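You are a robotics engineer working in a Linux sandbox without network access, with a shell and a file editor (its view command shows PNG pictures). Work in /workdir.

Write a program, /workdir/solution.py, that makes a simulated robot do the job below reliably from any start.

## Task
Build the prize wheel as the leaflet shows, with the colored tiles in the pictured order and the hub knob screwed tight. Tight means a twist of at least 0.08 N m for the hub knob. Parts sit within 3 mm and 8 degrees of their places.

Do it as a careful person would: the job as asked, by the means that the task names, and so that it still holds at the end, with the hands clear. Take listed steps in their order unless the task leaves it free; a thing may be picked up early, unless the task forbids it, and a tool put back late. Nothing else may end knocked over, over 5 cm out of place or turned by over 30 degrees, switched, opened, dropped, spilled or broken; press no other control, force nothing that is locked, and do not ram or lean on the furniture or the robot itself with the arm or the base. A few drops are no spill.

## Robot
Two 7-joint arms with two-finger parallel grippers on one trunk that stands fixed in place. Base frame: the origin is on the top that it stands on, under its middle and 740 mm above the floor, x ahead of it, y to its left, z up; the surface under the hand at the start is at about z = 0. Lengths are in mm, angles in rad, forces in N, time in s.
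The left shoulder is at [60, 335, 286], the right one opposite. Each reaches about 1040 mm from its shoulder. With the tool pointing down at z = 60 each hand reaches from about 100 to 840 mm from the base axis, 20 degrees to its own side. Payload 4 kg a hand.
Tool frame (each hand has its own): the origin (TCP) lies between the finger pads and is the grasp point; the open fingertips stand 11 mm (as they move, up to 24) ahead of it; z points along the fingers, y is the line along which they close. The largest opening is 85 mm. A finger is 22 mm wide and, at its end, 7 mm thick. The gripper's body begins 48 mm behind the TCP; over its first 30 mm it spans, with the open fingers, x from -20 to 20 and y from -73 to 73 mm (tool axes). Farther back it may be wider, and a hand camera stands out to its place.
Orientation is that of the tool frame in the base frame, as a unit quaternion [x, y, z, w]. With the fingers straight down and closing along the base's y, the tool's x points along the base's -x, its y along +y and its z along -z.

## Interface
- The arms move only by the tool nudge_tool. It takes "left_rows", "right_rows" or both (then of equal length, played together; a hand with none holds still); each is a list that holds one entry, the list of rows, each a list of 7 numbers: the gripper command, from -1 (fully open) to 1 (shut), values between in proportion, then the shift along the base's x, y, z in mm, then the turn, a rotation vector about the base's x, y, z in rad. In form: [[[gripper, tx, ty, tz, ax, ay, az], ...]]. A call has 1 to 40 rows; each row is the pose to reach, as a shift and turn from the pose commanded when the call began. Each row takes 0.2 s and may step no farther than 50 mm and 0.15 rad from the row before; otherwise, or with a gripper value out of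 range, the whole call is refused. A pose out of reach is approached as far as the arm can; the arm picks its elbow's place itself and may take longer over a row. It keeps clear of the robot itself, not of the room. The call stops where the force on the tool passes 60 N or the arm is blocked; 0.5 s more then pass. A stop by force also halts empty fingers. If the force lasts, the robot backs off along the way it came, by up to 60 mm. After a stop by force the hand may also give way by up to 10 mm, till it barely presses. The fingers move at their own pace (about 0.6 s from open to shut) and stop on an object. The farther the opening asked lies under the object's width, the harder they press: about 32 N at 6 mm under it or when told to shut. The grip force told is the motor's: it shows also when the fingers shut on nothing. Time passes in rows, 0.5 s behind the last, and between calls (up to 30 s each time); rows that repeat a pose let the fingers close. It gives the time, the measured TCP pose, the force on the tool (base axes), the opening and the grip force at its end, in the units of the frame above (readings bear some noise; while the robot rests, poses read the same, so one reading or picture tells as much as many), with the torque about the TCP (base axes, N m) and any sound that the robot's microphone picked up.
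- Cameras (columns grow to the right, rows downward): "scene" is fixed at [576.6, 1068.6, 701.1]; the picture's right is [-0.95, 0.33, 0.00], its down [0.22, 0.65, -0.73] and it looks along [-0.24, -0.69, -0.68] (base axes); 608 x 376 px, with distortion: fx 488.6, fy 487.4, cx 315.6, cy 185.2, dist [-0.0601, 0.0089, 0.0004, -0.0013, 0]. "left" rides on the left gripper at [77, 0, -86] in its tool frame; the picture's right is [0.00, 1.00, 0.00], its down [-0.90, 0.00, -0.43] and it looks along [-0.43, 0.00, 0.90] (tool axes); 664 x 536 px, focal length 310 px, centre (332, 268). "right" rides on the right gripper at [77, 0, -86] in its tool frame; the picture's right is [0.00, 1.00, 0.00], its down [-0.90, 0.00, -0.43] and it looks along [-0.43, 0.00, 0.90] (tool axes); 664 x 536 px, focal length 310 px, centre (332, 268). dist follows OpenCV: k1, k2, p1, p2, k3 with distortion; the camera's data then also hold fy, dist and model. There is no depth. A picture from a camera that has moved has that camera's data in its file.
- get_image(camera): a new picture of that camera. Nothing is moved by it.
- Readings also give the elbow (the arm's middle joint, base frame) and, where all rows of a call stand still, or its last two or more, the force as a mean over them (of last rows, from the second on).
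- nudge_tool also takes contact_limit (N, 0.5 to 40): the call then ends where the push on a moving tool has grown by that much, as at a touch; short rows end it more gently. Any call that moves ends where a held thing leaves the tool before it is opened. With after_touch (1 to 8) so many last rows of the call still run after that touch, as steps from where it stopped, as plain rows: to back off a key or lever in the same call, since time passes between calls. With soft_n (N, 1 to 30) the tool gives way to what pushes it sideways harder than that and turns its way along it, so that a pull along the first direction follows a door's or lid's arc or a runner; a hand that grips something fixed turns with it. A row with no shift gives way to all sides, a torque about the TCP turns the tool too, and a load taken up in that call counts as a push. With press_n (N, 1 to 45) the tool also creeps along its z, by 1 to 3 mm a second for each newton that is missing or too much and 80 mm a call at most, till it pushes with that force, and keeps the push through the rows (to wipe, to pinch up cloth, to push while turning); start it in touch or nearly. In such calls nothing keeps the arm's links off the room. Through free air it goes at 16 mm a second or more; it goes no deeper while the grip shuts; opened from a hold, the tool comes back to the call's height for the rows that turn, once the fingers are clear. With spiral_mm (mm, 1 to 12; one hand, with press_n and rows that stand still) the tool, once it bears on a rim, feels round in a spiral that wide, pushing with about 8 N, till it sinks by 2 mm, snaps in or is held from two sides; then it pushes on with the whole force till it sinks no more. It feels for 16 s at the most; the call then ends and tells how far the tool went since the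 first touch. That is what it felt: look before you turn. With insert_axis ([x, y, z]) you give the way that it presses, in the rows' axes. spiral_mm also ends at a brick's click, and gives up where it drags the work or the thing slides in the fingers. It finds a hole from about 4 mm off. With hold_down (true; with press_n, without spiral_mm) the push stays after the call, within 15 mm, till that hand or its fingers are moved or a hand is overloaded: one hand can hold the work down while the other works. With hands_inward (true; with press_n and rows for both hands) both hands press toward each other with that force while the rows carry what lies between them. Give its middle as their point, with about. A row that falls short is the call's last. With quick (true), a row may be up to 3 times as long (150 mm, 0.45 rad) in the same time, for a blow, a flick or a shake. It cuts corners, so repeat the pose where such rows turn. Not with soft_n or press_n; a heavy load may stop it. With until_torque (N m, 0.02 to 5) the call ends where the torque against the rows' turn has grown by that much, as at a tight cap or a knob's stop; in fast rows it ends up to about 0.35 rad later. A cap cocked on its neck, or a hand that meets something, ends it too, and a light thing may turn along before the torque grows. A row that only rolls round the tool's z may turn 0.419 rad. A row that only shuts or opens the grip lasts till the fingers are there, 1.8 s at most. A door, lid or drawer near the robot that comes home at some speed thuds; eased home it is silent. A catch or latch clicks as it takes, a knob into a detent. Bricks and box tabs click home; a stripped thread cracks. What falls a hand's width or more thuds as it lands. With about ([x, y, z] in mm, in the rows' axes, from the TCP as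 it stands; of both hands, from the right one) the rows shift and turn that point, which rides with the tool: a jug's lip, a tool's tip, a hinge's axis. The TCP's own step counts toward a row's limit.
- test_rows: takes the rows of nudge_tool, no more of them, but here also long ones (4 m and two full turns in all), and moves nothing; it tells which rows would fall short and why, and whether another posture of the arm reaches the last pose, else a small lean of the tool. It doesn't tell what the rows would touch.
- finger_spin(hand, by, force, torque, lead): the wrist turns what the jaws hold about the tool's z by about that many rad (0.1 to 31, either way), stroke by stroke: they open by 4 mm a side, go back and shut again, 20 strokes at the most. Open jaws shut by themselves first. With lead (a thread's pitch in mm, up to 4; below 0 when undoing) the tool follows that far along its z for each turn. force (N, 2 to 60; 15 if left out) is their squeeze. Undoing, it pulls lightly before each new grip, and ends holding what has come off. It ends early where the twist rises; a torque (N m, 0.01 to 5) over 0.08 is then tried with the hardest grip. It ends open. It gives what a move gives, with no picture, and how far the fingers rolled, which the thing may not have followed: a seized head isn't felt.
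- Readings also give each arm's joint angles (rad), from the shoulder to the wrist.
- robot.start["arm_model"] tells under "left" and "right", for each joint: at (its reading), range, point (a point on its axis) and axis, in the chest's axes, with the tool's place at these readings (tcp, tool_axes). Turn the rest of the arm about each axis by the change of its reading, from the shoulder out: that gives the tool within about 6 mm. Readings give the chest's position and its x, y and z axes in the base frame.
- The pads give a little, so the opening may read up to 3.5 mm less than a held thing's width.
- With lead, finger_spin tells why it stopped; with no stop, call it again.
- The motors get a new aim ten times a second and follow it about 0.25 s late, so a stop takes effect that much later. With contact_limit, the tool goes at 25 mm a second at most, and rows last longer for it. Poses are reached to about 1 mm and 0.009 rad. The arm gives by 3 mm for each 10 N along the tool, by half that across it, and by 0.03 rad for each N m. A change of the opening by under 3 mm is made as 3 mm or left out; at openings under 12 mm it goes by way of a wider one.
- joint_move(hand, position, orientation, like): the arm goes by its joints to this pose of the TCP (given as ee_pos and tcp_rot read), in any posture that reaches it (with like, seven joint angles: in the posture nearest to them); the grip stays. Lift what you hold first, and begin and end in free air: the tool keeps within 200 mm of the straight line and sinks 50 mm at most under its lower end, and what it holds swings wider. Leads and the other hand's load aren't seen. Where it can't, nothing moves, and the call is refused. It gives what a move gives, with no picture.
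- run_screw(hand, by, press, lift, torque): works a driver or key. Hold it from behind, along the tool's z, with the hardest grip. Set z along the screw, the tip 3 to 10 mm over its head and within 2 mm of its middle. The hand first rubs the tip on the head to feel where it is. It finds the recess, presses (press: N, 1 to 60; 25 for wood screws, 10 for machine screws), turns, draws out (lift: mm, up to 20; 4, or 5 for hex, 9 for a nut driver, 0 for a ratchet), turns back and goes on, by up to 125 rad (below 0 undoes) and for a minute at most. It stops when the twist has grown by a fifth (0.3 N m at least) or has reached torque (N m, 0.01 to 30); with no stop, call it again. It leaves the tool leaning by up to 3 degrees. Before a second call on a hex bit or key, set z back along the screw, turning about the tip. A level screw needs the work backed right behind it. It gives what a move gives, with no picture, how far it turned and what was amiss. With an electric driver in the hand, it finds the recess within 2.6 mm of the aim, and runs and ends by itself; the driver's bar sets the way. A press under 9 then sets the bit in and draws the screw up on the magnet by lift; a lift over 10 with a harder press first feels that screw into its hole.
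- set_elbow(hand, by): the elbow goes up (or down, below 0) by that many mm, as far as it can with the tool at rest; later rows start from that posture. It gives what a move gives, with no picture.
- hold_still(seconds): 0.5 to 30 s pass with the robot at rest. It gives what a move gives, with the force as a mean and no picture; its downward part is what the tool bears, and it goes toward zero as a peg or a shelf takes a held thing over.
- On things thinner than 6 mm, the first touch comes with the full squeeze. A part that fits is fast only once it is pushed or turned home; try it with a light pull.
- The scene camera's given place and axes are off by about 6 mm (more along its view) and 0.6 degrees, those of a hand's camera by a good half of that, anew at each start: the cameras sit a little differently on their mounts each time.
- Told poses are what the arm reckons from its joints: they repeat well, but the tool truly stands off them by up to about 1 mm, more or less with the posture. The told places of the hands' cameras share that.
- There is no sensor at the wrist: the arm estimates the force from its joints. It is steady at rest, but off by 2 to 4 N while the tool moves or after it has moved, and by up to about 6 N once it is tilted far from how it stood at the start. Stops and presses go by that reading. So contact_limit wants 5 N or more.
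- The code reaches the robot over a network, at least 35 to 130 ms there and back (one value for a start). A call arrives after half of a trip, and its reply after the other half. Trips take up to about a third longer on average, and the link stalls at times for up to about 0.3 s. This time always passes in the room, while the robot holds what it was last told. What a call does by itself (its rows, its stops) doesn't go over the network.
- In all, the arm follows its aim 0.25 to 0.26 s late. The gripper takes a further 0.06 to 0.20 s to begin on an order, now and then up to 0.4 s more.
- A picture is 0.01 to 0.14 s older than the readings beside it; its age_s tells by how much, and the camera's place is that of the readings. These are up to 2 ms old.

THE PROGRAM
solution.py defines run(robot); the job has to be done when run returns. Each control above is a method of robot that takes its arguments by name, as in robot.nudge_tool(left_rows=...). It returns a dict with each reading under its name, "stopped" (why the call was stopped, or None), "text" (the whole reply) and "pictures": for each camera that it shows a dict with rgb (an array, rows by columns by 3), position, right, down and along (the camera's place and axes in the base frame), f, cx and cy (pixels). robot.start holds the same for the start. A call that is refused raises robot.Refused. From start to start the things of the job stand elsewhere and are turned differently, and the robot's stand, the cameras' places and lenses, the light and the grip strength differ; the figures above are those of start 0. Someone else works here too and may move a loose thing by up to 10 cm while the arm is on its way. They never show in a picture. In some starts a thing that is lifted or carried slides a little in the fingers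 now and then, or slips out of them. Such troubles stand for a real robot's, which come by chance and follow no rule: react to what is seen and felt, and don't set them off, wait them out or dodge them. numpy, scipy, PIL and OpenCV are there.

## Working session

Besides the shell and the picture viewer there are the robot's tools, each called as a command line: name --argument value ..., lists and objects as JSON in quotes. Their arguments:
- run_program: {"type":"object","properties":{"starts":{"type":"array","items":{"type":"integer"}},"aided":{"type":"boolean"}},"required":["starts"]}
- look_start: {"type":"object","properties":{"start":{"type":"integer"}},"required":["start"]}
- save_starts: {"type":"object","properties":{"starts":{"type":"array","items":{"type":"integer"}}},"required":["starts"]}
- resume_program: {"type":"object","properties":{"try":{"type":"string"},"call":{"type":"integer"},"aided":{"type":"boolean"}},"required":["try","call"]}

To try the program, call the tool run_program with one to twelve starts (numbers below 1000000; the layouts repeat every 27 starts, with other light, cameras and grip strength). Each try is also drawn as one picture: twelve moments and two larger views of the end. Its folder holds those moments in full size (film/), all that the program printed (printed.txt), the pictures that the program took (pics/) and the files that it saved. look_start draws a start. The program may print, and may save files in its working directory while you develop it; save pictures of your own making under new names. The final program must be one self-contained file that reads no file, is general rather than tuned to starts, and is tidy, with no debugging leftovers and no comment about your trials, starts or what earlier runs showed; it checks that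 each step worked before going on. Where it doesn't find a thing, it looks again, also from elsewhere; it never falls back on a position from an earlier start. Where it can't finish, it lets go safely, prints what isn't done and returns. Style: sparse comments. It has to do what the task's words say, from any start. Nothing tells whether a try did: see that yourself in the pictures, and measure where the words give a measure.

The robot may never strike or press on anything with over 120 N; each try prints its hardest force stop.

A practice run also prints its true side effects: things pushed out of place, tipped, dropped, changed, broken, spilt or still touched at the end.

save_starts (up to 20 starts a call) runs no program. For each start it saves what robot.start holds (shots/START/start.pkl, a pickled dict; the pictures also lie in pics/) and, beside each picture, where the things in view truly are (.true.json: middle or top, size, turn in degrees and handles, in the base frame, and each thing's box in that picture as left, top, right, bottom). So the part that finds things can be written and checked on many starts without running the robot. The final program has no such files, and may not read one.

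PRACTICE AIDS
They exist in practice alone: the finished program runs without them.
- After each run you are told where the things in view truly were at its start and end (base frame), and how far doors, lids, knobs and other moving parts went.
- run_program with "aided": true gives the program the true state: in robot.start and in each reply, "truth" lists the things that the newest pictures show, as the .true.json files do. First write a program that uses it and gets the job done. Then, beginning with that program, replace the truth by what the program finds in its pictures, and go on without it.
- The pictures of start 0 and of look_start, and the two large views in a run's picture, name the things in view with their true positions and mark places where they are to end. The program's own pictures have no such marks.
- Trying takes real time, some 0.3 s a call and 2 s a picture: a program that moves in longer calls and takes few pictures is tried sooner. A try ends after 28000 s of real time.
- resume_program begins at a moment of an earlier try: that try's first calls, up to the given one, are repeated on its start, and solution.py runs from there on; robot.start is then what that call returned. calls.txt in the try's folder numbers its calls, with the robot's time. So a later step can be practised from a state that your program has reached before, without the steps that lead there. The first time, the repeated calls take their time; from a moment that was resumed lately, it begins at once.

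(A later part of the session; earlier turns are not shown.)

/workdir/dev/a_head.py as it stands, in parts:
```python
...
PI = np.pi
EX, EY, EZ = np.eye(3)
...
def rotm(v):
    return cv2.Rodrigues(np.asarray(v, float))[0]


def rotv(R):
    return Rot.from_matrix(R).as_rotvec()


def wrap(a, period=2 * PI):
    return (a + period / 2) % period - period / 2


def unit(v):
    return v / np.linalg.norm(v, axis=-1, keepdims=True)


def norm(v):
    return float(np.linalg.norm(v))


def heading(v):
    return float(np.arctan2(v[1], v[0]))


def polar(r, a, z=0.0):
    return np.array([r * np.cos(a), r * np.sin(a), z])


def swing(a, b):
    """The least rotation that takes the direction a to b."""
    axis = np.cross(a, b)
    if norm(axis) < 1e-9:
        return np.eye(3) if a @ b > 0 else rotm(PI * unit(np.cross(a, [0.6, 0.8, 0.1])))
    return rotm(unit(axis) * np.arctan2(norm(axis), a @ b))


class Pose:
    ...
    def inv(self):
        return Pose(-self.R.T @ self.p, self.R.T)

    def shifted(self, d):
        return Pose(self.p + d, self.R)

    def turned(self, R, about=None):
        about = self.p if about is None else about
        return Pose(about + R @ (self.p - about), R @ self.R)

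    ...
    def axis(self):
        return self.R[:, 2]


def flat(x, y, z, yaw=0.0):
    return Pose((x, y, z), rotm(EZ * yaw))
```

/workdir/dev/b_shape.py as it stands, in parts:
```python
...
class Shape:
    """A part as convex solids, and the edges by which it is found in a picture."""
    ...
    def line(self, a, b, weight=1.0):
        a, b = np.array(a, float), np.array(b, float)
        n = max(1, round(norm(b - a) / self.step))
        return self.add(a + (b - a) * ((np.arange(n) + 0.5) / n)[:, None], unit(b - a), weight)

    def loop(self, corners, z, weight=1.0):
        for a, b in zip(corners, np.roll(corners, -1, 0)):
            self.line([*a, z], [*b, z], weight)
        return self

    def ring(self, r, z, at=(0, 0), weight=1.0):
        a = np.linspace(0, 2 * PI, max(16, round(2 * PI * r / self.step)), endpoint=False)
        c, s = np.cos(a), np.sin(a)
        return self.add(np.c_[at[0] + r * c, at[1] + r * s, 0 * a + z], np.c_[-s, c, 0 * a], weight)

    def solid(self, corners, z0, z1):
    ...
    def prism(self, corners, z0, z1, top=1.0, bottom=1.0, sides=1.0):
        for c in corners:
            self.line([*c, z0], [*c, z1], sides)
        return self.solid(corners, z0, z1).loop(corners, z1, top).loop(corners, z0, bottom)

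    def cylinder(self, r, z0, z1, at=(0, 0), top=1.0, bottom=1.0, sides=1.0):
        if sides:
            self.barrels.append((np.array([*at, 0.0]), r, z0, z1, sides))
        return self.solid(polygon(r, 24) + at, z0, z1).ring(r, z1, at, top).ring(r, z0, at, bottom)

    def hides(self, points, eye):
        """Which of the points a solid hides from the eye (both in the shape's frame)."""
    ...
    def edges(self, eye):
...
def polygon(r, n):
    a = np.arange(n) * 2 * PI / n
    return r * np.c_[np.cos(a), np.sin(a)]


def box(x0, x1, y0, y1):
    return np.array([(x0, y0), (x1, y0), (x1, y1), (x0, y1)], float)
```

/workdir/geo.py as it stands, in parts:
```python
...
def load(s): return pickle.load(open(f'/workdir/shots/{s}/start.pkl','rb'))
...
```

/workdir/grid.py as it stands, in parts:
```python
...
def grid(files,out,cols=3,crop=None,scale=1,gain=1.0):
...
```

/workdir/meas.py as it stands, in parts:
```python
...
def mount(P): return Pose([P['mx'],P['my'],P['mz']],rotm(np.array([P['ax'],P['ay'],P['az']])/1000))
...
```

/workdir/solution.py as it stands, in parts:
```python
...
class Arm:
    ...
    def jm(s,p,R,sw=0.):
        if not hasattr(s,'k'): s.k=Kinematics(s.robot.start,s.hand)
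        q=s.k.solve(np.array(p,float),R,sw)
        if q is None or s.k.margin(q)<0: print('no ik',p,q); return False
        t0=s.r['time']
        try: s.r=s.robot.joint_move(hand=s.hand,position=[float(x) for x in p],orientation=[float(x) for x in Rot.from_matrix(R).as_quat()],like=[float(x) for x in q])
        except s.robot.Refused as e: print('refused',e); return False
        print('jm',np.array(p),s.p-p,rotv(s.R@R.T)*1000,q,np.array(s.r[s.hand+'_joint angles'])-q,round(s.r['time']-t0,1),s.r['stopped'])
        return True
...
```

```bash
cd /workdir; cat > dev/c_parts.py <<'E'

# ---------------------------------------------------------------- the kit

# The leaflet's view from above, counter-clockwise from the pointer.
TILE_ORDER = ("pink", "blue", "yellow", "purple", "green", "orange")

FOOT_TOP, ARM_TOP, AXLE_TOP, POST_HOLE = 14.0, 18.0, 73.0, 126.0
POCKET_FLOOR, RIM_TOP, SOCKET_TOP, HUB_TOP, SOCKET_CIRCLE = 5.0, 10.0, 17.0, 32.0, 92.5
TILE_CIRCLE = 59.5


def foot_shape():
    s = Shape(2.5).cylinder(74.8, 0, FOOT_TOP, bottom=0.3, sides=0)
    s.prism(box(70, 143.8, -17.9, 17.9), 0, ARM_TOP, bottom=0.3)
    s.step = 1.2
    s.loop(box(-4.4, 4.4, -4.4, 4.4) + (POST_HOLE, 0), ARM_TOP)
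    return s.cylinder(3.9, FOOT_TOP, 63, top=0, bottom=0, sides=0.5).cylinder(3, 63, AXLE_TOP, bottom=0, top=0.5)


def wheel_shape():
    s = Shape(3).solid(polygon(100, 24), 0, POCKET_FLOOR).ring(100, RIM_TOP).ring(84.7, RIM_TOP, weight=0.5)
    s.step = 1.4
    s.cylinder(17, POCKET_FLOOR, HUB_TOP, bottom=0.3, sides=0.5).ring(4.25, HUB_TOP)
    for k in range(6):
        at = polar(SOCKET_CIRCLE, k * PI / 3)[:2]
        s.cylinder(6.75, RIM_TOP, SOCKET_TOP, at, bottom=0, sides=0).ring(3.2, SOCKET_TOP, at)
    return s


def tile_shape():
    a = np.radians(np.linspace(-28.7, 28.7, 9))
    outline = np.r_[[(35.1, -17.8)], 83.8 * np.c_[np.cos(a), np.sin(a)], [(35.1, 17.8)]]
    return Shape(1.5).prism(outline - (TILE_CIRCLE, 0), -6.5, 6.5, sides=0)


def post_shape():
    s = Shape(1.2).prism(box(-6.8, 6.8, -6.8, 6.8), -28, 28)
    tenon = box(-4, 4, -4, 4)
    return s.prism(tenon, 28, 39.4, bottom=0).prism(tenon, -39.4, -28, top=0)


def pointer_shape():
    s = Shape(1).prism([(-46, -0.6), (-12, -11.8), (11.8, -11.8), (11.8, 11.8), (-12, 11.8), (-46, 0.6)], -5.9, 5.9)
    return s.loop(box(-4.35, 4.35, -4.35, 4.35), 5.9).loop(box(-4.35, 4.35, -4.35, 4.35), -5.9)


def annulus(outer, half, *faces):
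    s = Shape(0.9).cylinder(outer, -half, half)
    for r in faces:
        s.ring(r, half).ring(r, -half)
    return s


def tip_reach(gap):
    """How far the fingertips stand ahead of the TCP."""
    return float(np.sqrt(57.15 ** 2 - (gap / 2 - 6) ** 2) - 32.85)


def pads_shape(gap):
    s, tip = Shape(1), tip_reach(gap)
    for side in (-1, 1):
        inner, outer = side * gap / 2, side * (gap / 2 + 6.6)
        s.solid(box(-11, 11, *sorted((inner, outer))), tip - 37.3, tip)
        for x, y in ((11, inner), (11, outer), (-11, inner)):
            s.line((x, y, tip - 36), (x, y, tip - 6))
        s.line((-6, inner, tip), (6, inner, tip)).line((-10, inner, tip - 37.3), (10, inner, tip - 37.3))
        s.line((11, inner, tip - 37.3), (11, outer, tip - 37.3))
    return s


def hand_shape(gap, margin=0.7):
    s, tip = Shape(), tip_reach(gap)
    for side in (-1, 1):
        def span(a, b):
            return sorted((side * (gap / 2 + a), side * (gap / 2 + b)))
        s.solid(box(-11 - margin, 11 + margin, *span(-margin, 6.6 + margin)), tip - 38, tip + margin)
        s.solid(box(-9, 9, *span(6, 14)), tip - 38, tip - 7)
        s.solid(box(-15, 15, *span(1, 22)), tip - 48, tip - 36)
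        s.solid(box(-21, 21, *sorted((side * (gap / 2 - 3), side * 76))), -90, tip - 44)
    return s.solid(box(-38, 38, -45, 45), -130, -58)


FOOT, WHEEL, TILE, POST, POINTER = foot_shape(), wheel_shape(), tile_shape(), post_shape(), pointer_shape()
BEARING = annulus(10.9, 3.5, 9.3, 6.0, 4.2)
WASHER = annulus(13.0, 2.0, 4.4)
PEG = Shape(0.8).cylinder(2.95, -19, 11, top=0, bottom=0.5).cylinder(4.7, 11, 18.6, top=0.6)
KNOB = Shape(1).cylinder(8.9, -13, 2, top=0).cylinder(14.9, 2, 12).ring(3, -13)

E
cat > dev/d_view.py <<'E'

# ---------------------------------------------------------------- pictures

def sample(image, uv):
    uv = uv.astype(np.float32)
    return cv2.remap(image, uv[..., 0], uv[..., 1], cv2.INTER_LINEAR, borderMode=cv2.BORDER_CONSTANT)


def told_camera(picture):
    axes = np.array([picture["right"], picture["down"], picture["along"]], float).T
    return Pose(picture["position"], Rot.from_matrix(axes).as_matrix())


class View:
    """A hand camera's picture, with the pose of the tool that carried the camera."""

    def __init__(self, picture, tool, gap, arm):
        self.rgb, self.tool, self.gap, self.arm = picture["rgb"], tool, gap, arm
        self.f, self.centre = picture["f"], np.array([picture["cx"], picture["cy"]]) - 0.5
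        self.size = np.array(self.rgb.shape[1::-1])
        self.lab = cv2.GaussianBlur(cv2.cvtColor(self.rgb.astype(np.float32) / 255, cv2.COLOR_RGB2Lab), (0, 0), 0.7)
        self.hand = hand_shape(gap)

    @property
    def cam(self):
        return self.tool * self.arm.mount

    def project(self, X):
        cam = self.cam
        q = (X - cam.p) @ cam.R
        return q[..., :2] / np.maximum(q[..., 2:], 1) * self.f + self.centre

    def rays(self, uv):
        xy = (np.asarray(uv, float) - self.centre) / self.f
        return unit(np.concatenate([xy, np.ones_like(xy[..., :1])], -1) @ self.cam.R.T)

    def on_level(self, uv, z):
        d, eye = self.rays(uv), self.cam.p
        return eye + d * (z - eye[2]) / np.minimum(d[..., 2:], -0.05)

    def sees(self, X, others=()):
        uv = self.project(X)
        seen = ((uv > 4) & (uv < self.size - 5)).all(1)
        for shape, pose in ((self.hand, self.tool), *others):
            back = pose.inv()
            seen[seen] = ~shape.hides(back(X[seen]), back(self.cam.p))
        return seen

    def nearest_edges(self, uv, normal, span):
        """Offset along each normal to the best edge in the picture, and that edge's contrast."""
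        t = np.arange(-span - 1, span + 1.01, 0.5)
        along = np.c_[-normal[:, 1], normal[:, 0]]
        lines = [sample(self.lab, (uv + s * along)[:, None] + t[None, :, None] * normal[:, None]) for s in (-1, 0, 1)]
        profile = sum(lines) / 3
        slope = np.linalg.norm(profile[:, 3:] - profile[:, :-3], axis=2) / 1.5
        t = t[1:-2] + 0.25
        mid = slope[:, 1:-1]
        peak = (mid >= slope[:, :-2]) & (mid > slope[:, 2:])
        score = np.where(peak, np.minimum(mid, 12) * np.exp(-0.5 * (t[1:-1] / (0.7 * span)) ** 2), 0)
        k, i = score.argmax(1) + 1, np.arange(len(uv))
        a, b, c = slope[i, k - 1], slope[i, k], slope[i, k + 1]
        offset = t[k] + 0.25 * (a - c) / np.minimum(a - 2 * b + c, -1e-6)
        found = score.max(1) > 0
        return np.where(found, offset, span), np.where(found, b, 0)

    def match(self, shape, pose, span, others=()):
        """Edge points of a part, the gradients of their picture offsets, these offsets and their weights."""
        cam = self.cam
        P, T, W = shape.edges(pose.inv()(cam.p))
        X, T = pose(P), T @ pose.R.T
        seen = self.sees(X, others)
        X, T, W = X[seen], T[seen], W[seen]
        if not len(X):
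            return X, X, W, W, W
        uv = self.project(X)
        along = unit(self.project(X + 0.05 * T) - uv + 1e-12)
        normal = np.c_[-along[:, 1], along[:, 0]]
        offset, contrast = self.nearest_edges(uv, normal, span)
        q = (X - cam.p) @ cam.R
        gradient = np.c_[normal, -(normal * q[:, :2]).sum(1) / q[:, 2]] * self.f / q[:, 2:] @ cam.R.T
        return X, gradient, offset, W * np.clip((contrast - 0.8) / 3, 0, 1), W


def robust_step(J, offset, weight, prior, pull, span):
    step = np.zeros(J.shape[1])
    for _ in range(5):
        w = weight / (1 + ((offset - J @ step) / (0.3 * span)) ** 2)
        step = np.linalg.solve(J.T @ (J * w[:, None]) + prior, J.T @ (w * offset) + prior @ pull)
    return step


COARSE, FINE = (10, 7, 5, 3, 2, 1.5), (4, 3, 2, 1.5)


def fit(views, shape, pose, sigma, spans=FINE, others=(), axes=None, anchor=None):
    """Refines a pose on the edges in the views. sigma: how far it may shift (mm) and turn (rad) along the axes.

    The result carries its support, the share of visible edges that were found, and their count.
    """
    axes = np.eye(3) if axes is None else axes
    anchor = anchor or pose
    prior = np.diag(1 / np.maximum(sigma, 1e-5) ** 2)
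    support = count = 0
    for span in spans:
        X, G, offset, weight, full = (np.concatenate(a) for a in zip(*(v.match(shape, pose, span, others) for v in views)))
        count = len(X)
        if count < 12:
            support = 0
            break
        J = np.c_[G @ axes, np.cross(X - pose.p, G) @ axes]
        pull = np.r_[(anchor.p - pose.p) @ axes, rotv(anchor.R @ pose.R.T) @ axes]
        step = robust_step(J, offset, weight, prior, pull, span)
        pose = pose.turned(rotm(axes @ step[3:])).shifted(axes @ step[:3])
        support = float((np.minimum(2 * weight, full) * (np.abs(offset - J @ step) < 0.8)).sum() / full.sum())
    pose = Pose(pose.p, pose.R)
    pose.support, pose.count = support, count
    return pose


def calibrate(arm, views, shape=None, pose=None, spans=FINE):
    """Fits the camera's mount to the finger pads and, if given, to a level part seen from several sides."""
    prior = np.diag(1 / np.array([5, 5, 5, 0.008, 0.008, 0.008, 20, 20, 2, 0.3]) ** 2)
    support = 0
    for span in spans:
        rows = []
        for v in views:
            for part, at, moves in ((pads_shape(v.gap), v.tool, 0), (shape, pose, 1)):
                if part is not None:
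                    v.hand = hand_shape(v.gap) if moves else Shape()
                    X, G, offset, weight, full = v.match(part, at, span)
                    J = np.c_[-G @ v.tool.R, -np.cross(X - v.cam.p, G) @ v.tool.R,
                              moves * G, moves * np.cross(X - at.p, G)[:, 2]]
                    rows.append((J, offset, weight, full))
            v.hand = hand_shape(v.gap)
        J, offset, weight, full = (np.concatenate(a) for a in zip(*rows))
        pull = np.r_[arm.told_mount.p - arm.mount.p, rotv(arm.told_mount.R @ arm.mount.R.T), 0, 0, 0, 0]
        step = robust_step(J, offset, weight, prior, pull, span)
        arm.mount = arm.mount.turned(rotm(step[3:6])).shifted(step[:3])
        if shape is not None:
            pose = pose.turned(rotm(EZ * step[9])).shifted(step[6:9])
        support = float((np.minimum(2 * weight, full) * (np.abs(offset - J @ step) < 0.8)).sum() / full.sum())
    return pose, support

E
cat > dev/e_arm.py <<'E'

# ---------------------------------------------------------------- arms

class Trouble(Exception):
    """A step did not work out."""


def hand_down(p, yaw, lean=0.0):
    """The tool pointing down, its camera looking toward yaw; a positive lean raises the camera."""
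    return Pose(p, rotm(EZ * yaw) @ np.diag([-1.0, 1, -1]) @ rotm(EY * lean))


class Kinematics:
    def __init__(self, start, hand):
        model = start["arm_model"][hand]
        chest = Pose(start["chest position"], Rot.from_matrix(np.array(start["chest axes"]).T).as_matrix())
        self.zero, self.limits = np.array(model["at"]), np.array(model["range"])
        self.points, self.axes = chest(model["point"]), unit(np.array(model["axis"]) @ chest.R.T)
        self.tool = chest * Pose(model["tcp"], Rot.from_matrix(np.array(model["tool_axes"]).T).as_matrix())
        self.shoulder = np.r_[self.points[0, :2], self.points[1, 2]]
        self.upper = norm(self.points[3] - self.points[1])
        self.fore = norm(self.points[5] - self.points[3])
        self.hand = norm(self.tool.p - self.points[5])

    def forward(self, q):
        R, t, points, axes = np.eye(3), np.zeros(3), [], []
        for p, a, angle in zip(self.points, self.axes, q - self.zero):
            points.append(R @ p + t)
            axes.append(R @ a)
            S = rotm(a * angle)
            t, R = t + R @ (p - S @ p), R @ S
        return Pose(t, R) * self.tool, np.array(points), np.array(axes)

    def solve(self, pose, margin=0.08):
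        """Joint angles for a pose with the elbow up, or None where that is out of reach."""
        wrist = pose.p - self.hand * pose.axis - self.shoulder
        c = (wrist @ wrist - self.upper ** 2 - self.fore ** 2) / (2 * self.upper * self.fore)
        if not np.cos(self.limits[3, 1]) < c < 0.93:
            return None
        bend = np.arccos(c)
        lift = np.arccos(wrist[2] / norm(wrist)) - np.arctan2(self.fore * np.sin(bend), self.upper + self.fore * c)
        q = np.array([heading(wrist) * self.axes[0, 2], lift, 0, bend, 0, max(PI - lift - bend, 0.3), 0])
        at, _, axes = self.forward(q)
        q[6] = np.arctan2(np.cross(at.R[:, 0], pose.R[:, 0]) @ axes[6], at.R[:, 0] @ pose.R[:, 0])
        free = [0, 1, 3, 4, 5, 6]
        for _ in range(25):
            at, points, axes = self.forward(q)
            error = np.r_[(pose.p - at.p) / 300, rotv(pose.R @ at.R.T)]
            if np.abs(error).max() < 1e-3:
                q = wrap(q)
                room = np.minimum(q - self.limits[:, 0], self.limits[:, 1] - q) * [1, 1, 1, 3, 1, 1, 1]
                return q if room.min() > margin and q[5] > 0.15 else None
            J = np.c_[np.cross(axes, at.p - points) / 300, axes].T[:, free]
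            step = np.linalg.solve(J.T @ J + 1e-4 * np.eye(6), J.T @ error)
            q[free] += step / max(1, np.abs(step).max() / 0.4)
        return None


def between(a, b, s):
    return Pose(a.p + s * (b.p - a.p), rotm(s * rotv(b.R @ a.R.T)) @ a.R)


class Arm:
    def __init__(self, robot, hand):
        self.robot, self.name, self.reading = robot, hand, robot.start
        self.kin = Kinematics(robot.start, hand)
        self.told_mount = self.pose.inv() * told_camera(robot.start["pictures"][hand])
        self.mount = self.told_mount
        self.opening = 85.0

    def read(self, what):
        return self.reading[f"{self.name}_{what}"]

    @property
    def pose(self):
        return Pose(self.read("ee_pos"), Rot.from_quat(self.read("tcp_rot")).as_matrix())

    @property
    def gap(self):
        return self.read("finger_gap")

    @property
    def joints(self):
        return np.array(self.read("joint angles"))

    def look(self):
        picture = self.robot.get_image(camera=self.name)["pictures"][self.name]
        return View(picture, told_camera(picture) * self.told_mount.inv(), self.gap, self)

    def play(self, poses, **options):
        """One call through the poses; tells whether it was stopped."""
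        here, grip = self.pose, float(np.clip(1 - self.opening / 42.5, -1, 1))
        rows = [[grip, *map(float, p.p - here.p), *map(float, rotv(p.R @ here.R.T))] for p in poses]
        self.reading = self.robot.nudge_tool(**{f"{self.name}_rows": [rows]}, **options)
        return bool(self.reading["stopped"])

    def follow(self, path, stride=40.0, **options):
        """Goes along a list of poses at an even pace, easing in and out; tells whether it was stopped."""
        path = [self.pose, *path]
        cost = [max(norm(b.p - a.p) / stride, norm(rotv(b.R @ a.R.T)) / 0.125) for a, b in zip(path, path[1:])]
        total = np.r_[0, np.cumsum(cost) + 1e-9 * np.arange(1, len(path))]
        n = int(np.ceil(total[-1] + 1))
        pace = np.ones(n)
        pace[[0, -1]] = 0.5
        poses = []
        for s in np.cumsum(pace) / pace.sum() * total[-1]:
            i = min(np.searchsorted(total, s) - 1, len(path) - 2)
            poses.append(between(path[i], path[i + 1], (s - total[i]) / (total[i + 1] - total[i])))
        while poses:
            here = self.pose
            k = next((i for i, p in enumerate(poses[:40]) if norm(rotv(p.R @ here.R.T)) > 2.9), 40)
            if self.play(poses[:k], **options):
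                return True
            poses = poses[k:]
        return False

    def move(self, pose, stride=40.0, **options):
        return self.follow([pose], stride, **options)

    def settle(self, pose, point=None, tolerance=0.2):
        """Corrects until a point of the tool (default: the TCP) is where it is in that pose."""
        point = np.zeros(3) if point is None else point
        for _ in range(4):
            here = self.pose
            miss, turn = pose(point) - here(point), rotv(pose.R @ here.R.T)
            if norm(miss[:2]) < tolerance and abs(miss[2]) < 2 * tolerance and norm(turn) < 0.006:
                return
            self.move(pose if norm(turn) > 0.004 else here.shifted(miss))

    def grip(self, opening):
        self.opening = opening
        self.play([self.pose] * 2)
        return self.gap

    def travel(self, goal, height, stride=40.0):
        """Up to the height, across without passing the wrist's stop, and down to the goal."""
        here = self.pose
        top = max(height, min(here.p[2], goal.p[2]))
        start, end = (p.shifted(EZ * max(top - p.p[2], 0)) for p in (here, goal))
        q1 = self.kin.solve(end, 0)
        q1 = self.kin.solve(goal, 0) if q1 is None else q1
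        if q1 is None:
            raise Trouble("a pose is out of reach")
        q0 = self.joints
        chain = [self.kin.forward(q0 + s * (q1 - q0))[0] for s in np.linspace(0, 1, 21)]
        turns = [rotv(p.R @ c.R.T) for p, c in ((start, chain[0]), (end, chain[-1]))]
        path = []
        for s, c in zip(np.linspace(0, 1, 21), chain):
            p = c.p + (1 - s) * (start.p - chain[0].p) + s * (end.p - chain[-1].p)
            p[2] = (1 - s) * start.p[2] + s * end.p[2]
            R = rotm((1 - s) * turns[0] + s * turns[1]) @ c.R
            path.append(Pose(p, swing(R[:, 2], unit((1 - s) * start.axis + s * end.axis)) @ R))
        return self.follow([*path, goal], stride)

E
cat > dev/dbg.py <<'E'

# ---- development aids
import pickle as _pk, time as _time
np.set_printoptions(precision=2, suppress=True, linewidth=170)
_look = Arm.look
_N = [0]
def _look2(self):
    v = _look(self)
    _N[0] += 1
    v.n = _N[0]
    ok, buf = cv2.imencode('.png', v.rgb[:, :, ::-1])
    _pk.dump(dict(png=buf, f=v.f, tool=(v.tool.p, v.tool.R), gap=v.gap, mount=(self.mount.p, self.mount.R), told=(self.told_mount.p, self.told_mount.R),
                  name=self.name, pose=(self.pose.p, self.pose.R), table=getattr(self, 'table', None), truth=self.reading.get('truth')), open(f'v{v.n:03d}.pkl', 'wb'))
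    return v
Arm.look = _look2
_play = Arm.play
def _play2(self, poses, **o):
    r = _play(self, poses, **o)
    extra = [l for l in self.reading['text'].split('\n') if not l.startswith(('time', 'left_', 'right_', 'chest', 'left joints', 'right joints'))]
    if o or extra or r:
        print(f'    [{self.reading["time"]}] {o} n={len(poses)} miss', self.pose.p - poses[-1].p, 'F', self.read('ft_force'), 'gap', self.gap, extra)
    return r
Arm.play = _play2
def P(p):
    t = np.degrees(np.arccos(np.clip(p.axis[2], -1, 1)))
    return f'{p.p} yaw {np.degrees(p.yaw):.1f} tilt {t:.1f}' + (f' sup {p.support:.2f}/{p.count}' if hasattr(p, 'support') else '')
E
cat > dev/x1.py <<'E'
def tru(robot,name):
    for r in robot._log[::-1]:
        for t in r.get('truth',[]):
            if t['name']==name: return t
def show(a,tag):
    print(tag,'TRUTH',[(t['name'].split()[-1],t['centre'],t['yaw'],t['tilt']) for t in a.reading.get('truth',[]) if np.hypot(t['centre'][0]-a.pose.p[0],t['centre'][1]-a.pose.p[1])<110])
def run(robot):
    T=robot.start['truth']; T=T if isinstance(T,list) else T['things']
    tr=lambda n:[t for t in T if t['name']==n]
    a=Arm(robot,'left'); b=Arm(robot,'right')
    b.travel(hand_down([300,-300,350],PI),0)
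    t=tr('wooden wheel')[0]; wheel=flat(*t['centre'][:2],0,np.radians(t['yaw']))
    t=tr('prize wheel foot')[0]; y=np.radians(t['yaw']); foot=flat(*(np.array(t['centre'])-polar(34.5,y))[:2],0,y)
    vs=[]
    for yaw in (-60,-160,100):
        g=hand_down(wheel.p+[0,0,130],np.radians(yaw)); a.travel(g,0); vs.append(a.look())
        d=a.pose.inv()*vs[-1].tool
        print('cal',a.pose.p-g.p,a.joints,d.p,rotv(d.R)*1000)
    wheel,s=calibrate(a,vs,WHEEL,wheel,(14,10,7,5,3,2,1.5,1.5)); print(P(wheel),s,a.mount.p,rotv(a.mount.R@a.told_mount.R.T)*1000)
    for v in vs: print(P(fit([v],WHEEL,wheel,[5,5,5,.1,.1,.1])))
    vs=[]
    for yaw in (135,-135):
        g=hand_down(foot.p+[0,0,150],np.radians(yaw)); a.travel(g,0); vs.append(a.look())
        d=a.pose.inv()*vs[-1].tool
        print('foot',P(fit(vs[-1:],FOOT,foot,[5,5,2,0,0,.1],COARSE)),d.p,rotv(d.R)*1000)
    foot=fit(vs,FOOT,foot,[5,5,2,0,0,.1],COARSE)
    t=tr('ball bearing')[0]; br=flat(*t['centre'])
    yaw=np.radians(135); vs=[]
    a.opening=36
    for off in (polar(70,yaw,60),polar(0,0,50)):
        a.travel(hand_down(br.p+off,yaw),120); vs.append(a.look())
        print('bearing',P(fit(vs[-1:],BEARING,br,[2,2,1,.05,.05,0])))
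    br=fit(vs,BEARING,br,[2,2,2,.05,.05,0]); print(P(br))
    yaw=np.radians(-135)
    g=hand_down(br.p+[0,0,tip_reach(22)-2.7],yaw); a.travel(g.shifted([0,0,20]),70); a.settle(g.shifted([0,0,20])); print(a.pose.p-g.p)
    a.move(g,contact_limit=8); a.settle(g); a.look()
    print('gap',a.grip(0),a.read('gripper_force'),a.pose.p-g.p)
    held=a.pose.inv()*br; print('held',P(held))
    a.move(g.shifted([0,0,40]),15); v=a.look()
    h=v.tool.inv()*fit([v],BEARING,v.tool*held,[2,.3,1,.02,.1,0],axes=v.tool.R); print('held',P(h),a.gap)
    goal=hand_down([0,0,0],yaw); goal.p=foot([0,0,AXLE_TOP+3.5+6])-goal.R@held.p
    a.travel(goal,130); a.settle(goal,held.p); v=a.look()
    f2=fit([v],FOOT,foot,[2,2,2,0,0,.05],others=[(BEARING,v.tool*held)]); print('foot',P(f2),P(foot))
    h=v.tool.inv()*fit([v],BEARING,v.tool*held,[2,.3,1,.02,.1,0],axes=v.tool.R); print('held',P(h),a.gap)
    a.move(goal.shifted([0,0,-(AXLE_TOP+6-FOOT_TOP)-3]),contact_limit=8); print(a.pose(held.p)-foot.p); a.look()
    a.play([a.pose]*5,press_n=15); print(a.pose(held.p)-foot.p)
    a.grip(34); a.move(a.pose.shifted([0,0,90])); a.look(); a.play([a.pose]); show(a,'bearing')
    # wheel
    yaw=np.radians(135); a.opening=60
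    g=hand_down(wheel.p+[0,0,tip_reach(34)+13],yaw); a.travel(g.shifted([0,0,50]),130); v=a.look()
    wheel=fit([v],WHEEL,wheel,[5,5,2,0,0,.1]); print(P(wheel))
    g=hand_down(wheel.p+[0,0,tip_reach(34)+13],yaw); a.move(g); a.settle(g)
    print('gap',a.grip(0),a.read('gripper_force'),a.pose.p-g.p)
    held=a.pose.inv()*wheel; print('held',P(held))
    a.move(g.shifted([0,0,85]),15); v=a.look(); print(a.read('ft_force'))
    h=fit([v],WHEEL,v.tool*held,[2,2,2,.1,.1,.1]); print(P(h)); held=v.tool.inv()*h; print('held',P(held),a.gap)
    goal=flat(*foot.p[:2],foot.p[2]+AXLE_TOP+8,foot.yaw)*held.inv()
    a.travel(goal,0,25); a.settle(goal,held.p); v=a.look()
    h=fit([v],WHEEL,v.tool*held,[2,2,2,.1,.1,.1]); print(P(h)); held=v.tool.inv()*h; print('held',P(held),a.gap)
    goal=flat(*foot.p[:2],foot.p[2]+AXLE_TOP+8,foot.yaw)*held.inv(); a.settle(goal,held.p)
    a.move(goal.shifted([0,0,-(AXLE_TOP+8-FOOT_TOP)-3]),contact_limit=8); print(a.pose(held.p)-foot.p); a.look()
    a.play([a.pose]*5,press_n=15); print(a.pose(held.p)-foot.p)
    a.grip(50); a.move(a.pose.shifted([0,0,90])); v=a.look(); a.play([a.pose]); show(a,'wheel')
    print(P(fit([v],WHEEL,flat(*foot.p[:2],21,foot.yaw),[2,2,5,.1,.1,.1],COARSE)))
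E
cat > mk.sh <<'E'
#!/bin/bash
cd /workdir/dev; cat a_head.py b_shape.py c_parts.py d_view.py e_arm.py "$@" > ../solution.py; python3 -m py_compile ../solution.py
E
chmod +x mk.sh; ./mk.sh dbg.py x1.py
```

```text
(no output)
```

run_program --starts '[0,7]' --aided true

```text
start 0: the program ran to its end; ended at 93 s after 70 calls; force stops 0; side effects: none; picture: runs/007_start0/film.png
truly, at the start (base frame, mm): prize wheel foot middle [359.0, 322.0, 36.0], turned -147.0 degrees; ball bearing middle [427.0, 662.0, 19.0], turned -135.0 degrees; wooden wheel middle [587.0, 496.0, 16.0], turned -135.0 degrees; prize tile middle [274.0, 154.0, 7.0], turned -134.0 degrees; brass peg middle [470.0, 647.0, 27.0], turned -135.0 degrees; prize tile middle [144.0, 273.0, 7.0], turned -152.0 degrees; brass peg middle [442.0, 619.0, 27.0], turned -135.0 degrees; prize tile middle [103.0, 104.0, 7.0], turned -122.0 degrees; brass peg middle [414.0, 590.0, 27.0], turned -135.0 degrees; prize tile middle [187.0, 53.0, 7.0], turned -113.0 degrees; brass peg middle [385.0, 562.0, 27.0], turned -135.0 degrees; prize tile middle [193.0, 186.0, 7.0], turned -147.0 degrees; brass peg middle [357.0, 534.0, 27.0], turned -135.0 degrees; prize tile middle [28.0, 210.0, 7.0], turned -120.0 degrees; brass peg middle [329.0, 506.0, 27.0], turned -135.0 degrees; nylon washer middle [391.0, 627.0, 17.0], turned -135.0 degrees
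truly, at the end (base frame, mm): prize wheel foot middle [359.0, 322.0, 36.0], turned -147.0 degrees; wooden wheel middle [387.0, 341.0, 80.0], turned -147.0 degrees; prize tile middle [274.0, 154.0, 7.0], turned -134.0 degrees; brass peg middle [470.0, 647.0, 27.0], turned -135.0 degrees; prize tile middle [144.0, 273.0, 7.0], turned -152.0 degrees; brass peg middle [442.0, 619.0, 27.0], turned -135.0 degrees; prize tile middle [103.0, 104.0, 7.0], turned -122.0 degrees; brass peg middle [414.0, 590.0, 27.0], turned -135.0 degrees; prize tile middle [187.0, 53.0, 7.0], turned -113.0 degrees; brass peg middle [385.0, 562.0, 27.0], turned -135.0 degrees; prize tile middle [193.0, 186.0, 7.0], turned -147.0 degrees; brass peg middle [357.0, 534.0, 27.0], turned -135.0 degrees; prize tile middle [28.0, 210.0, 7.0], turned -120.0 degrees; brass peg middle [329.0, 506.0, 27.0], turned -135.0 degrees; nylon washer middle [391.0, 627.0, 17.0], turned -135.0 degrees; pointer post middle [231.0, 440.0, 44.0], turned -135.0 degrees
  0.97 -0.4 ]
[586.67 495.82  -0.35] yaw -135.0 tilt 0.0 0.8856630232857368 [ 77.46   2.13 -91.52] [ 6.05  3.38 -4.54]
[586.77 495.85  -0.31] yaw -135.0 tilt 0.2 sup 0.93/812
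[586.54 495.85  -0.26] yaw -135.0 tilt 0.2 sup 0.93/814
[586.71 495.73  -0.22] yaw -135.0 tilt 0.3 sup 0.92/815
foot [387.32 341.02  -1.05] yaw -147.3 tilt 0.0 sup 0.81/476 [-0.72  0.2  -0.42] [-0.76 -2.    0.33]
foot [387.21 340.83  -1.16] yaw -147.2 tilt 0.0 sup 0.82/443 [-0.88 -0.22  0.1 ] [ 1.73 -2.07  1.12]
bearing [425.98 662.57  20.  ] yaw 0.0 tilt 2.3 sup 0.80/235
bearing [426.64 662.3   19.78] yaw 0.0 tilt 1.5 sup 0.68/266
[425.97 662.94  18.28] yaw 0.0 tilt 2.5 sup 0.72/479
[-0.07 -0.14 20.34]
    [38.4] {'contact_limit': 8} n=2 miss [-0.47 -0.14 -0.36] F [0.7, -1.5, 2.5] gap 36.4 []
gap 22.1 31.8 [ 0.03 -0.14  0.04]
held [ 0.07 -0.22 21.42] yaw 45.2 tilt 177.3
held [-0.16 -0.03 21.82] yaw 45.2 tilt 178.1 22.1
foot [387.1  340.49  -0.94] yaw -147.3 tilt 0.0 sup 0.81/306 [387.3  340.92  -1.01] yaw -147.3 tilt 0.0 sup 0.81/919
held [-0.24 -0.06 21.78] yaw 45.2 tilt 177.9 22.1
    [54.8] {'contact_limit': 8} n=3 miss [ 0.7   0.49 48.09] F [2.4, -0.4, 0.0] gap 22.1 ["stopped in row 2 (left hand): the force on the tool changed by as much as was asked; the commanded pose now lies on the row's line, as far along as the tool got"]
[ 0.66  0.47 62.59]
    [56.6] {'press_n': 15} n=5 miss [ 0.  -0.3 -1.4] F [-0.5, -0.7, 12.9] gap 22.1 []
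[ 0.73  0.2  61.19]
bearing TRUTH [('foot', [359.0, 322.0, 36.0], -147.0, 0), ('bearing', [388.0, 341.0, 61.0], -135.0, 0)]
[586.19 496.28  -0.63] yaw -135.0 tilt 0.0 sup 0.90/744
gap 34.1 31.8 [-0.19  0.12  0.1 ]
held [ 0.16 -0.02 36.33] yaw 90.1 tilt 179.9
[-1.0, 0.0, -3.8]
[586.17 496.17  84.4 ] yaw -135.0 tilt 0.2 sup 0.84/512
held [ 1.01  0.01 36.03] yaw 90.1 tilt 179.8 34.1
[386.95 342.09  80.26] yaw -147.1 tilt 0.2 sup 0.83/512
held [ 1.01  0.02 36.08] yaw 90.1 tilt 179.7 34.1
    [87.0] {'contact_limit': 8} n=3 miss [-0.13  0.47 53.52] F [0.1, -1.3, 2.4] gap 34.1 ["stopped in row 2 (left hand): the force on the tool changed by as much as was asked; the commanded pose now lies on the row's line, as far along as the tool got"]
[-0.35  0.56 64.52]
    [88.8] {'press_n': 15} n=5 miss [0.1 0.1 0. ] F [-1.9, -1.1, 12.3] gap 34.1 []
[-0.25  0.66 64.52]
wheel TRUTH [('foot', [359.0, 322.0, 36.0], -147.0, 0), ('bearing', [388.0, 341.0, 61.0], -135.0, 1), ('wheel', [387.0, 341.0, 80.0], -147.0, 1)]
[386.62 340.71  35.3 ] yaw -148.6 tilt 3.2 sup 0.23/757

start 7: the program ran to its end; ended at 91 s after 69 calls; force stops 0; side effects: none; picture: runs/007_start7/film.png
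truly, at the start (base frame, mm): prize wheel foot middle [383.0, 327.0, 36.0], turned -127.0 degrees; ball bearing middle [426.0, 663.0, 19.0], turned -135.0 degrees; wooden wheel middle [558.0, 507.0, 16.0], turned -138.0 degrees; prize tile middle [280.0, 134.0, 7.0], turned -137.0 degrees; brass peg middle [470.0, 647.0, 27.0], turned -135.0 degrees; prize tile middle [160.0, 273.0, 7.0], turned -142.0 degrees; brass peg middle [442.0, 619.0, 27.0], turned -135.0 degrees; prize tile middle [111.0, 102.0, 7.0], turned -156.0 degrees; brass peg middle [414.0, 590.0, 27.0], turned -135.0 degrees; prize tile middle [214.0, 6.0, 7.0], turned -109.0 degrees; brass peg middle [385.0, 562.0, 27.0], turned -135.0 degrees; prize tile middle [187.0, 182.0, 7.0], turned -114.0 degrees; brass peg middle [357.0, 534.0, 27.0], turned -135.0 degrees; prize tile middle [62.0, 204.0, 7.0], turned -110.0 degrees; brass peg middle [329.0, 506.0, 27.0], turned -135.0 degrees; nylon washer middle [391.0, 627.0, 17.0], turned -135.0 degrees
truly, at the end (base frame, mm): prize wheel foot middle [383.0, 264.0, 36.0], turned -127.0 degrees; wooden wheel middle [416.0, 362.0, 57.0], turned -154.0 degrees; prize tile middle [280.0, 134.0, 7.0], turned -137.0 degrees; brass peg middle [470.0, 647.0, 27.0], turned -135.0 degrees; prize tile middle [160.0, 273.0, 7.0], turned -142.0 degrees; brass peg middle [442.0, 619.0, 27.0], turned -135.0 degrees; prize tile middle [111.0, 102.0, 7.0], turned -156.0 degrees; brass peg middle [414.0, 590.0, 27.0], turned -135.0 degrees; prize tile middle [214.0, 6.0, 7.0], turned -109.0 degrees; brass peg middle [385.0, 562.0, 27.0], turned -135.0 degrees; prize tile middle [187.0, 182.0, 7.0], turned -114.0 degrees; brass peg middle [357.0, 534.0, 27.0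], turned -135.0 degrees; prize tile middle [62.0, 204.0, 7.0], turned -110.0 degrees; nylon washer middle [391.0, 627.0, 17.0], turned -135.0 degrees; pointer post middle [231.0, 441.0, 44.0], turned -135.0 degrees; red pointer middle [195.0, 391.0, 22.0], turned -133.0 degrees
8  0.27 -0.16] [-1.2  -1.57 -0.11]
cal [0.5 0.5 0.4] [-0.38  0.69 -0.06  1.46  0.05  1.   -0.05] [0.17 0.72 0.08] [ 0.23  0.78 -0.78]
cal [ 0.1 -0.7 -0.4] [-0.64  0.76 -0.53  1.45  0.41  1.05  1.43] [0.22 0.08 0.04] [ 1.73 -1.79 -1.65]
[557.83 506.29  -0.55] yaw -138.4 tilt 0.0 0.9080895383652163 [ 78.38   1.21 -89.53] [ 8.46 -2.79 -2.54]
[557.85 506.25  -0.51] yaw -138.4 tilt 0.1 sup 0.94/811
[557.88 506.3   -0.57] yaw -138.4 tilt 0.1 sup 0.94/815
[557.76 506.31  -0.49] yaw -138.4 tilt 0.2 sup 0.94/813
foot [406.11 359.13  -0.69] yaw -126.0 tilt 0.0 sup 0.04/478 [0.26 0.28 0.22] [-1.49 -0.53  0.95]
foot [403.92 365.95  -0.47] yaw -123.5 tilt 0.0 sup 0.07/459 [-0.13  0.82 -0.15] [0.14 0.51 0.69]
bearing [426.22 662.32  19.59] yaw 0.2 tilt 6.1 sup 0.80/227
bearing [426.73 661.73  19.66] yaw 0.0 tilt 1.2 sup 0.71/266
[426.34 662.04  18.76] yaw 0.0 tilt 1.9 sup 0.74/484
[-0.44  0.06 19.96]
    [37.6] {'contact_limit': 8} n=2 miss [-0.14 -0.14 -0.34] F [-1.1, 1.5, -0.6] gap 36.4 []
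gap 22.0 28.7 [-0.04  0.06  0.26]
held [-0.07 -0.   21.64] yaw 45.4 tilt 177.9
held [-0.18 -0.03 22.58] yaw 45.4 tilt 178.9 22.0
foot [404.08 363.32  -0.9 ] yaw -123.7 tilt 0.0 sup 0.01/313 [404.36 362.81  -0.86] yaw -124.5 tilt 0.0 sup 0.05/952
held [ 0.47 -0.12 21.63] yaw 45.4 tilt 178.2 22.0
    [53.7] {'contact_limit': 8} n=3 miss [0.29 0.04 7.82] F [-2.1, -0.4, -0.7] gap 22.0 ["stopped in row 3 (left hand): the force on the tool changed by as much as was asked; the commanded pose now lies on the row's line, as far along as the tool got"]
[ 0.34  0.01 22.32]
    [55.4] {'press_n': 15} n=5 miss [ 0.2  0.1 -0.6] F [-5.2, 0.3, 15.2] gap 22.0 []
[ 0.64  0.11 21.72]
bearing TRUTH []
[557.62 506.27  -0.56] yaw -138.4 tilt 0.0 sup 0.90/738
gap 34.0 28.6 [-0.02 -0.07 -0.57]
held [ 0.   -0.15 35.66] yaw 93.3 tilt 179.8
[-1.7, 0.9, -3.9]
[557.34 506.51  85.26] yaw -138.0 tilt 0.2 sup 0.85/512
held [-0.31 -0.07 35.8 ] yaw 93.4 tilt 179.7 34.0
[404.52 363.11  80.36] yaw -124.5 tilt 0.0 sup 0.85/512
held [-0.29 -0.04 35.8 ] yaw 93.4 tilt 179.6 34.0
    [84.5] {'contact_limit': 8} n=3 miss [-1.31 -0.29 41.26] F [-2.0, 0.4, -1.5] gap 31.6 ["stopped in row 2 (left hand): the force on the tool changed by as much as was asked; the commanded pose now lies on the row's line, as far along as the tool got"]
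[-1.53 -0.48 52.27]
    [86.2] {'press_n': 15} n=5 miss [ 1.7  0.2 -2.4] F [-4.3, 2.4, 11.7] gap 32.4 []
[ 0.07 -0.4  49.87]
wheel TRUTH []
[403.64 362.27  12.58] yaw -122.3 tilt 9.1 sup 0.16/753
```

```bash
ls /workdir/runs
```

```text
002_start1
004_start0
005_start0
006_start2
007_start0
007_start7
```

```bash
cd /workdir; cat > off.py <<'E'
import sys,glob,pickle,types
sys.path.insert(0,'/workdir')
import os
for _f in ['a_head','b_shape','c_parts','d_view','e_arm','f_find']:
    if os.path.exists(f'/workdir/dev/{_f}.py'): exec(compile(open(f'/workdir/dev/{_f}.py').read(),_f,'exec'))
from grid import *
np.set_printoptions(precision=2, suppress=True, linewidth=170)
def P(p):
    if p is None: return 'None'
    t = np.degrees(np.arccos(np.clip(p.axis[2], -1, 1)))
    return f'{p.p} yaw {np.degrees(p.yaw):.1f} tilt {t:.1f}' + (f' sup {p.support:.2f}/{p.count}' if hasattr(p, 'support') else '')
def LV(run,n):
    run=glob.glob(f'/workdir/runs/{run}*')[0]
    d=pickle.load(open(f'{run}/v{n:03d}.pkl','rb'))
    arm=types.SimpleNamespace(mount=Pose(*d['mount']),told_mount=Pose(*d['told']),name=d['name'],table=d.get('table'))
    v=View(dict(rgb=cv2.imdecode(d['png'],1)[:,:,::-1].copy(),f=d['f'],cx=332,cy=268),Pose(*d['tool']),d['gap'],arm); v.d=d; v.n=n
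    return v
def over(v,items=(),box=None,s=1.0,gain=1.25,others=()):
    box=box or (0,0,664,536); box=[int(max(b,0)) for b in box]
    im=v.rgb[box[1]:box[3],box[0]:box[2],::-1]
    im=cv2.resize(im,None,fx=s,fy=s,interpolation=cv2.INTER_CUBIC if s>=1 else cv2.INTER_AREA); im=(255*(im/255.)**(1/gain)).astype(np.uint8)
    for sh,po in items:
        X=po(sh.edges(po.inv()(v.cam.p))[0]); X=X[v.sees(X,others)]
        for q in (v.project(X)-box[:2]+.5)*s-.5: cv2.circle(im,(int(q[0]*16),int(q[1]*16)),10,(255,0,255),-1,cv2.LINE_AA,4)
    cv2.putText(im,str(getattr(v,'n','')),(3,14),0,0.5,(255,255,0),1)
    return im
def around(v,p,r):
    u=v.project(np.array(p,float)); return (u[0]-r,u[1]-r,u[0]+r,u[1]+r)
E
python3 - <<'E'
from off import *
grid([over(LV('007_start0',n),box=(250,240,410,380),s=3.2,gain=1.5) for n in (10,11,12)]+[over(LV('007_start0',n),box=(250,160,410,300),s=3.2,gain=1.5) for n in (13,)],'v/a.png',4)
E
cat > dev/x2.py <<'E'
def run(robot):
    a=Arm(robot,'left'); a.told_mount=Pose([77,0,-85.7],Rot.from_matrix(np.array([[0,1,0],[-0.9027,0,-0.4302],[-0.4302,0,0.9027]]).T).as_matrix())
    a.travel(hand_down([400,400,150],-2),0)
    v0=a.look(); cmd=np.zeros(3)
    def rep(tag):
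        v=_look(a); print(tag,'cmd',cmd,'cam',v.tool.p-v0.tool.p-cmd,'tcp',a.pose.p-v0.tool.p-cmd,'rot',rotv(v.tool.R@v0.tool.R.T)*1000,rotv(a.pose.R@v0.tool.R.T)*1000)
    rep('start'); rep('again')
    a.reading=robot.hold_still(seconds=1); rep('hold')
    for d in ([0,0,0],[.3,0,0],[.3,0,0],[-.3,.3,0],[0,-1,0],[0,0,-20],[0,0,-20],[0,0,40],[40,0,0],[0,40,0],[-40,-40,0]):
        n=int(norm(d)//30)+1
        a.reading=robot.nudge_tool(left_rows=[[[-1,*map(float,np.array(d)*i/n),0,0,0] for i in range(1,n+1)]]); cmd+=d; rep('move')
    a.reading=robot.hold_still(seconds=1); rep('hold')
E
./mk.sh dbg.py x2.py
```

```text
(no output)
```

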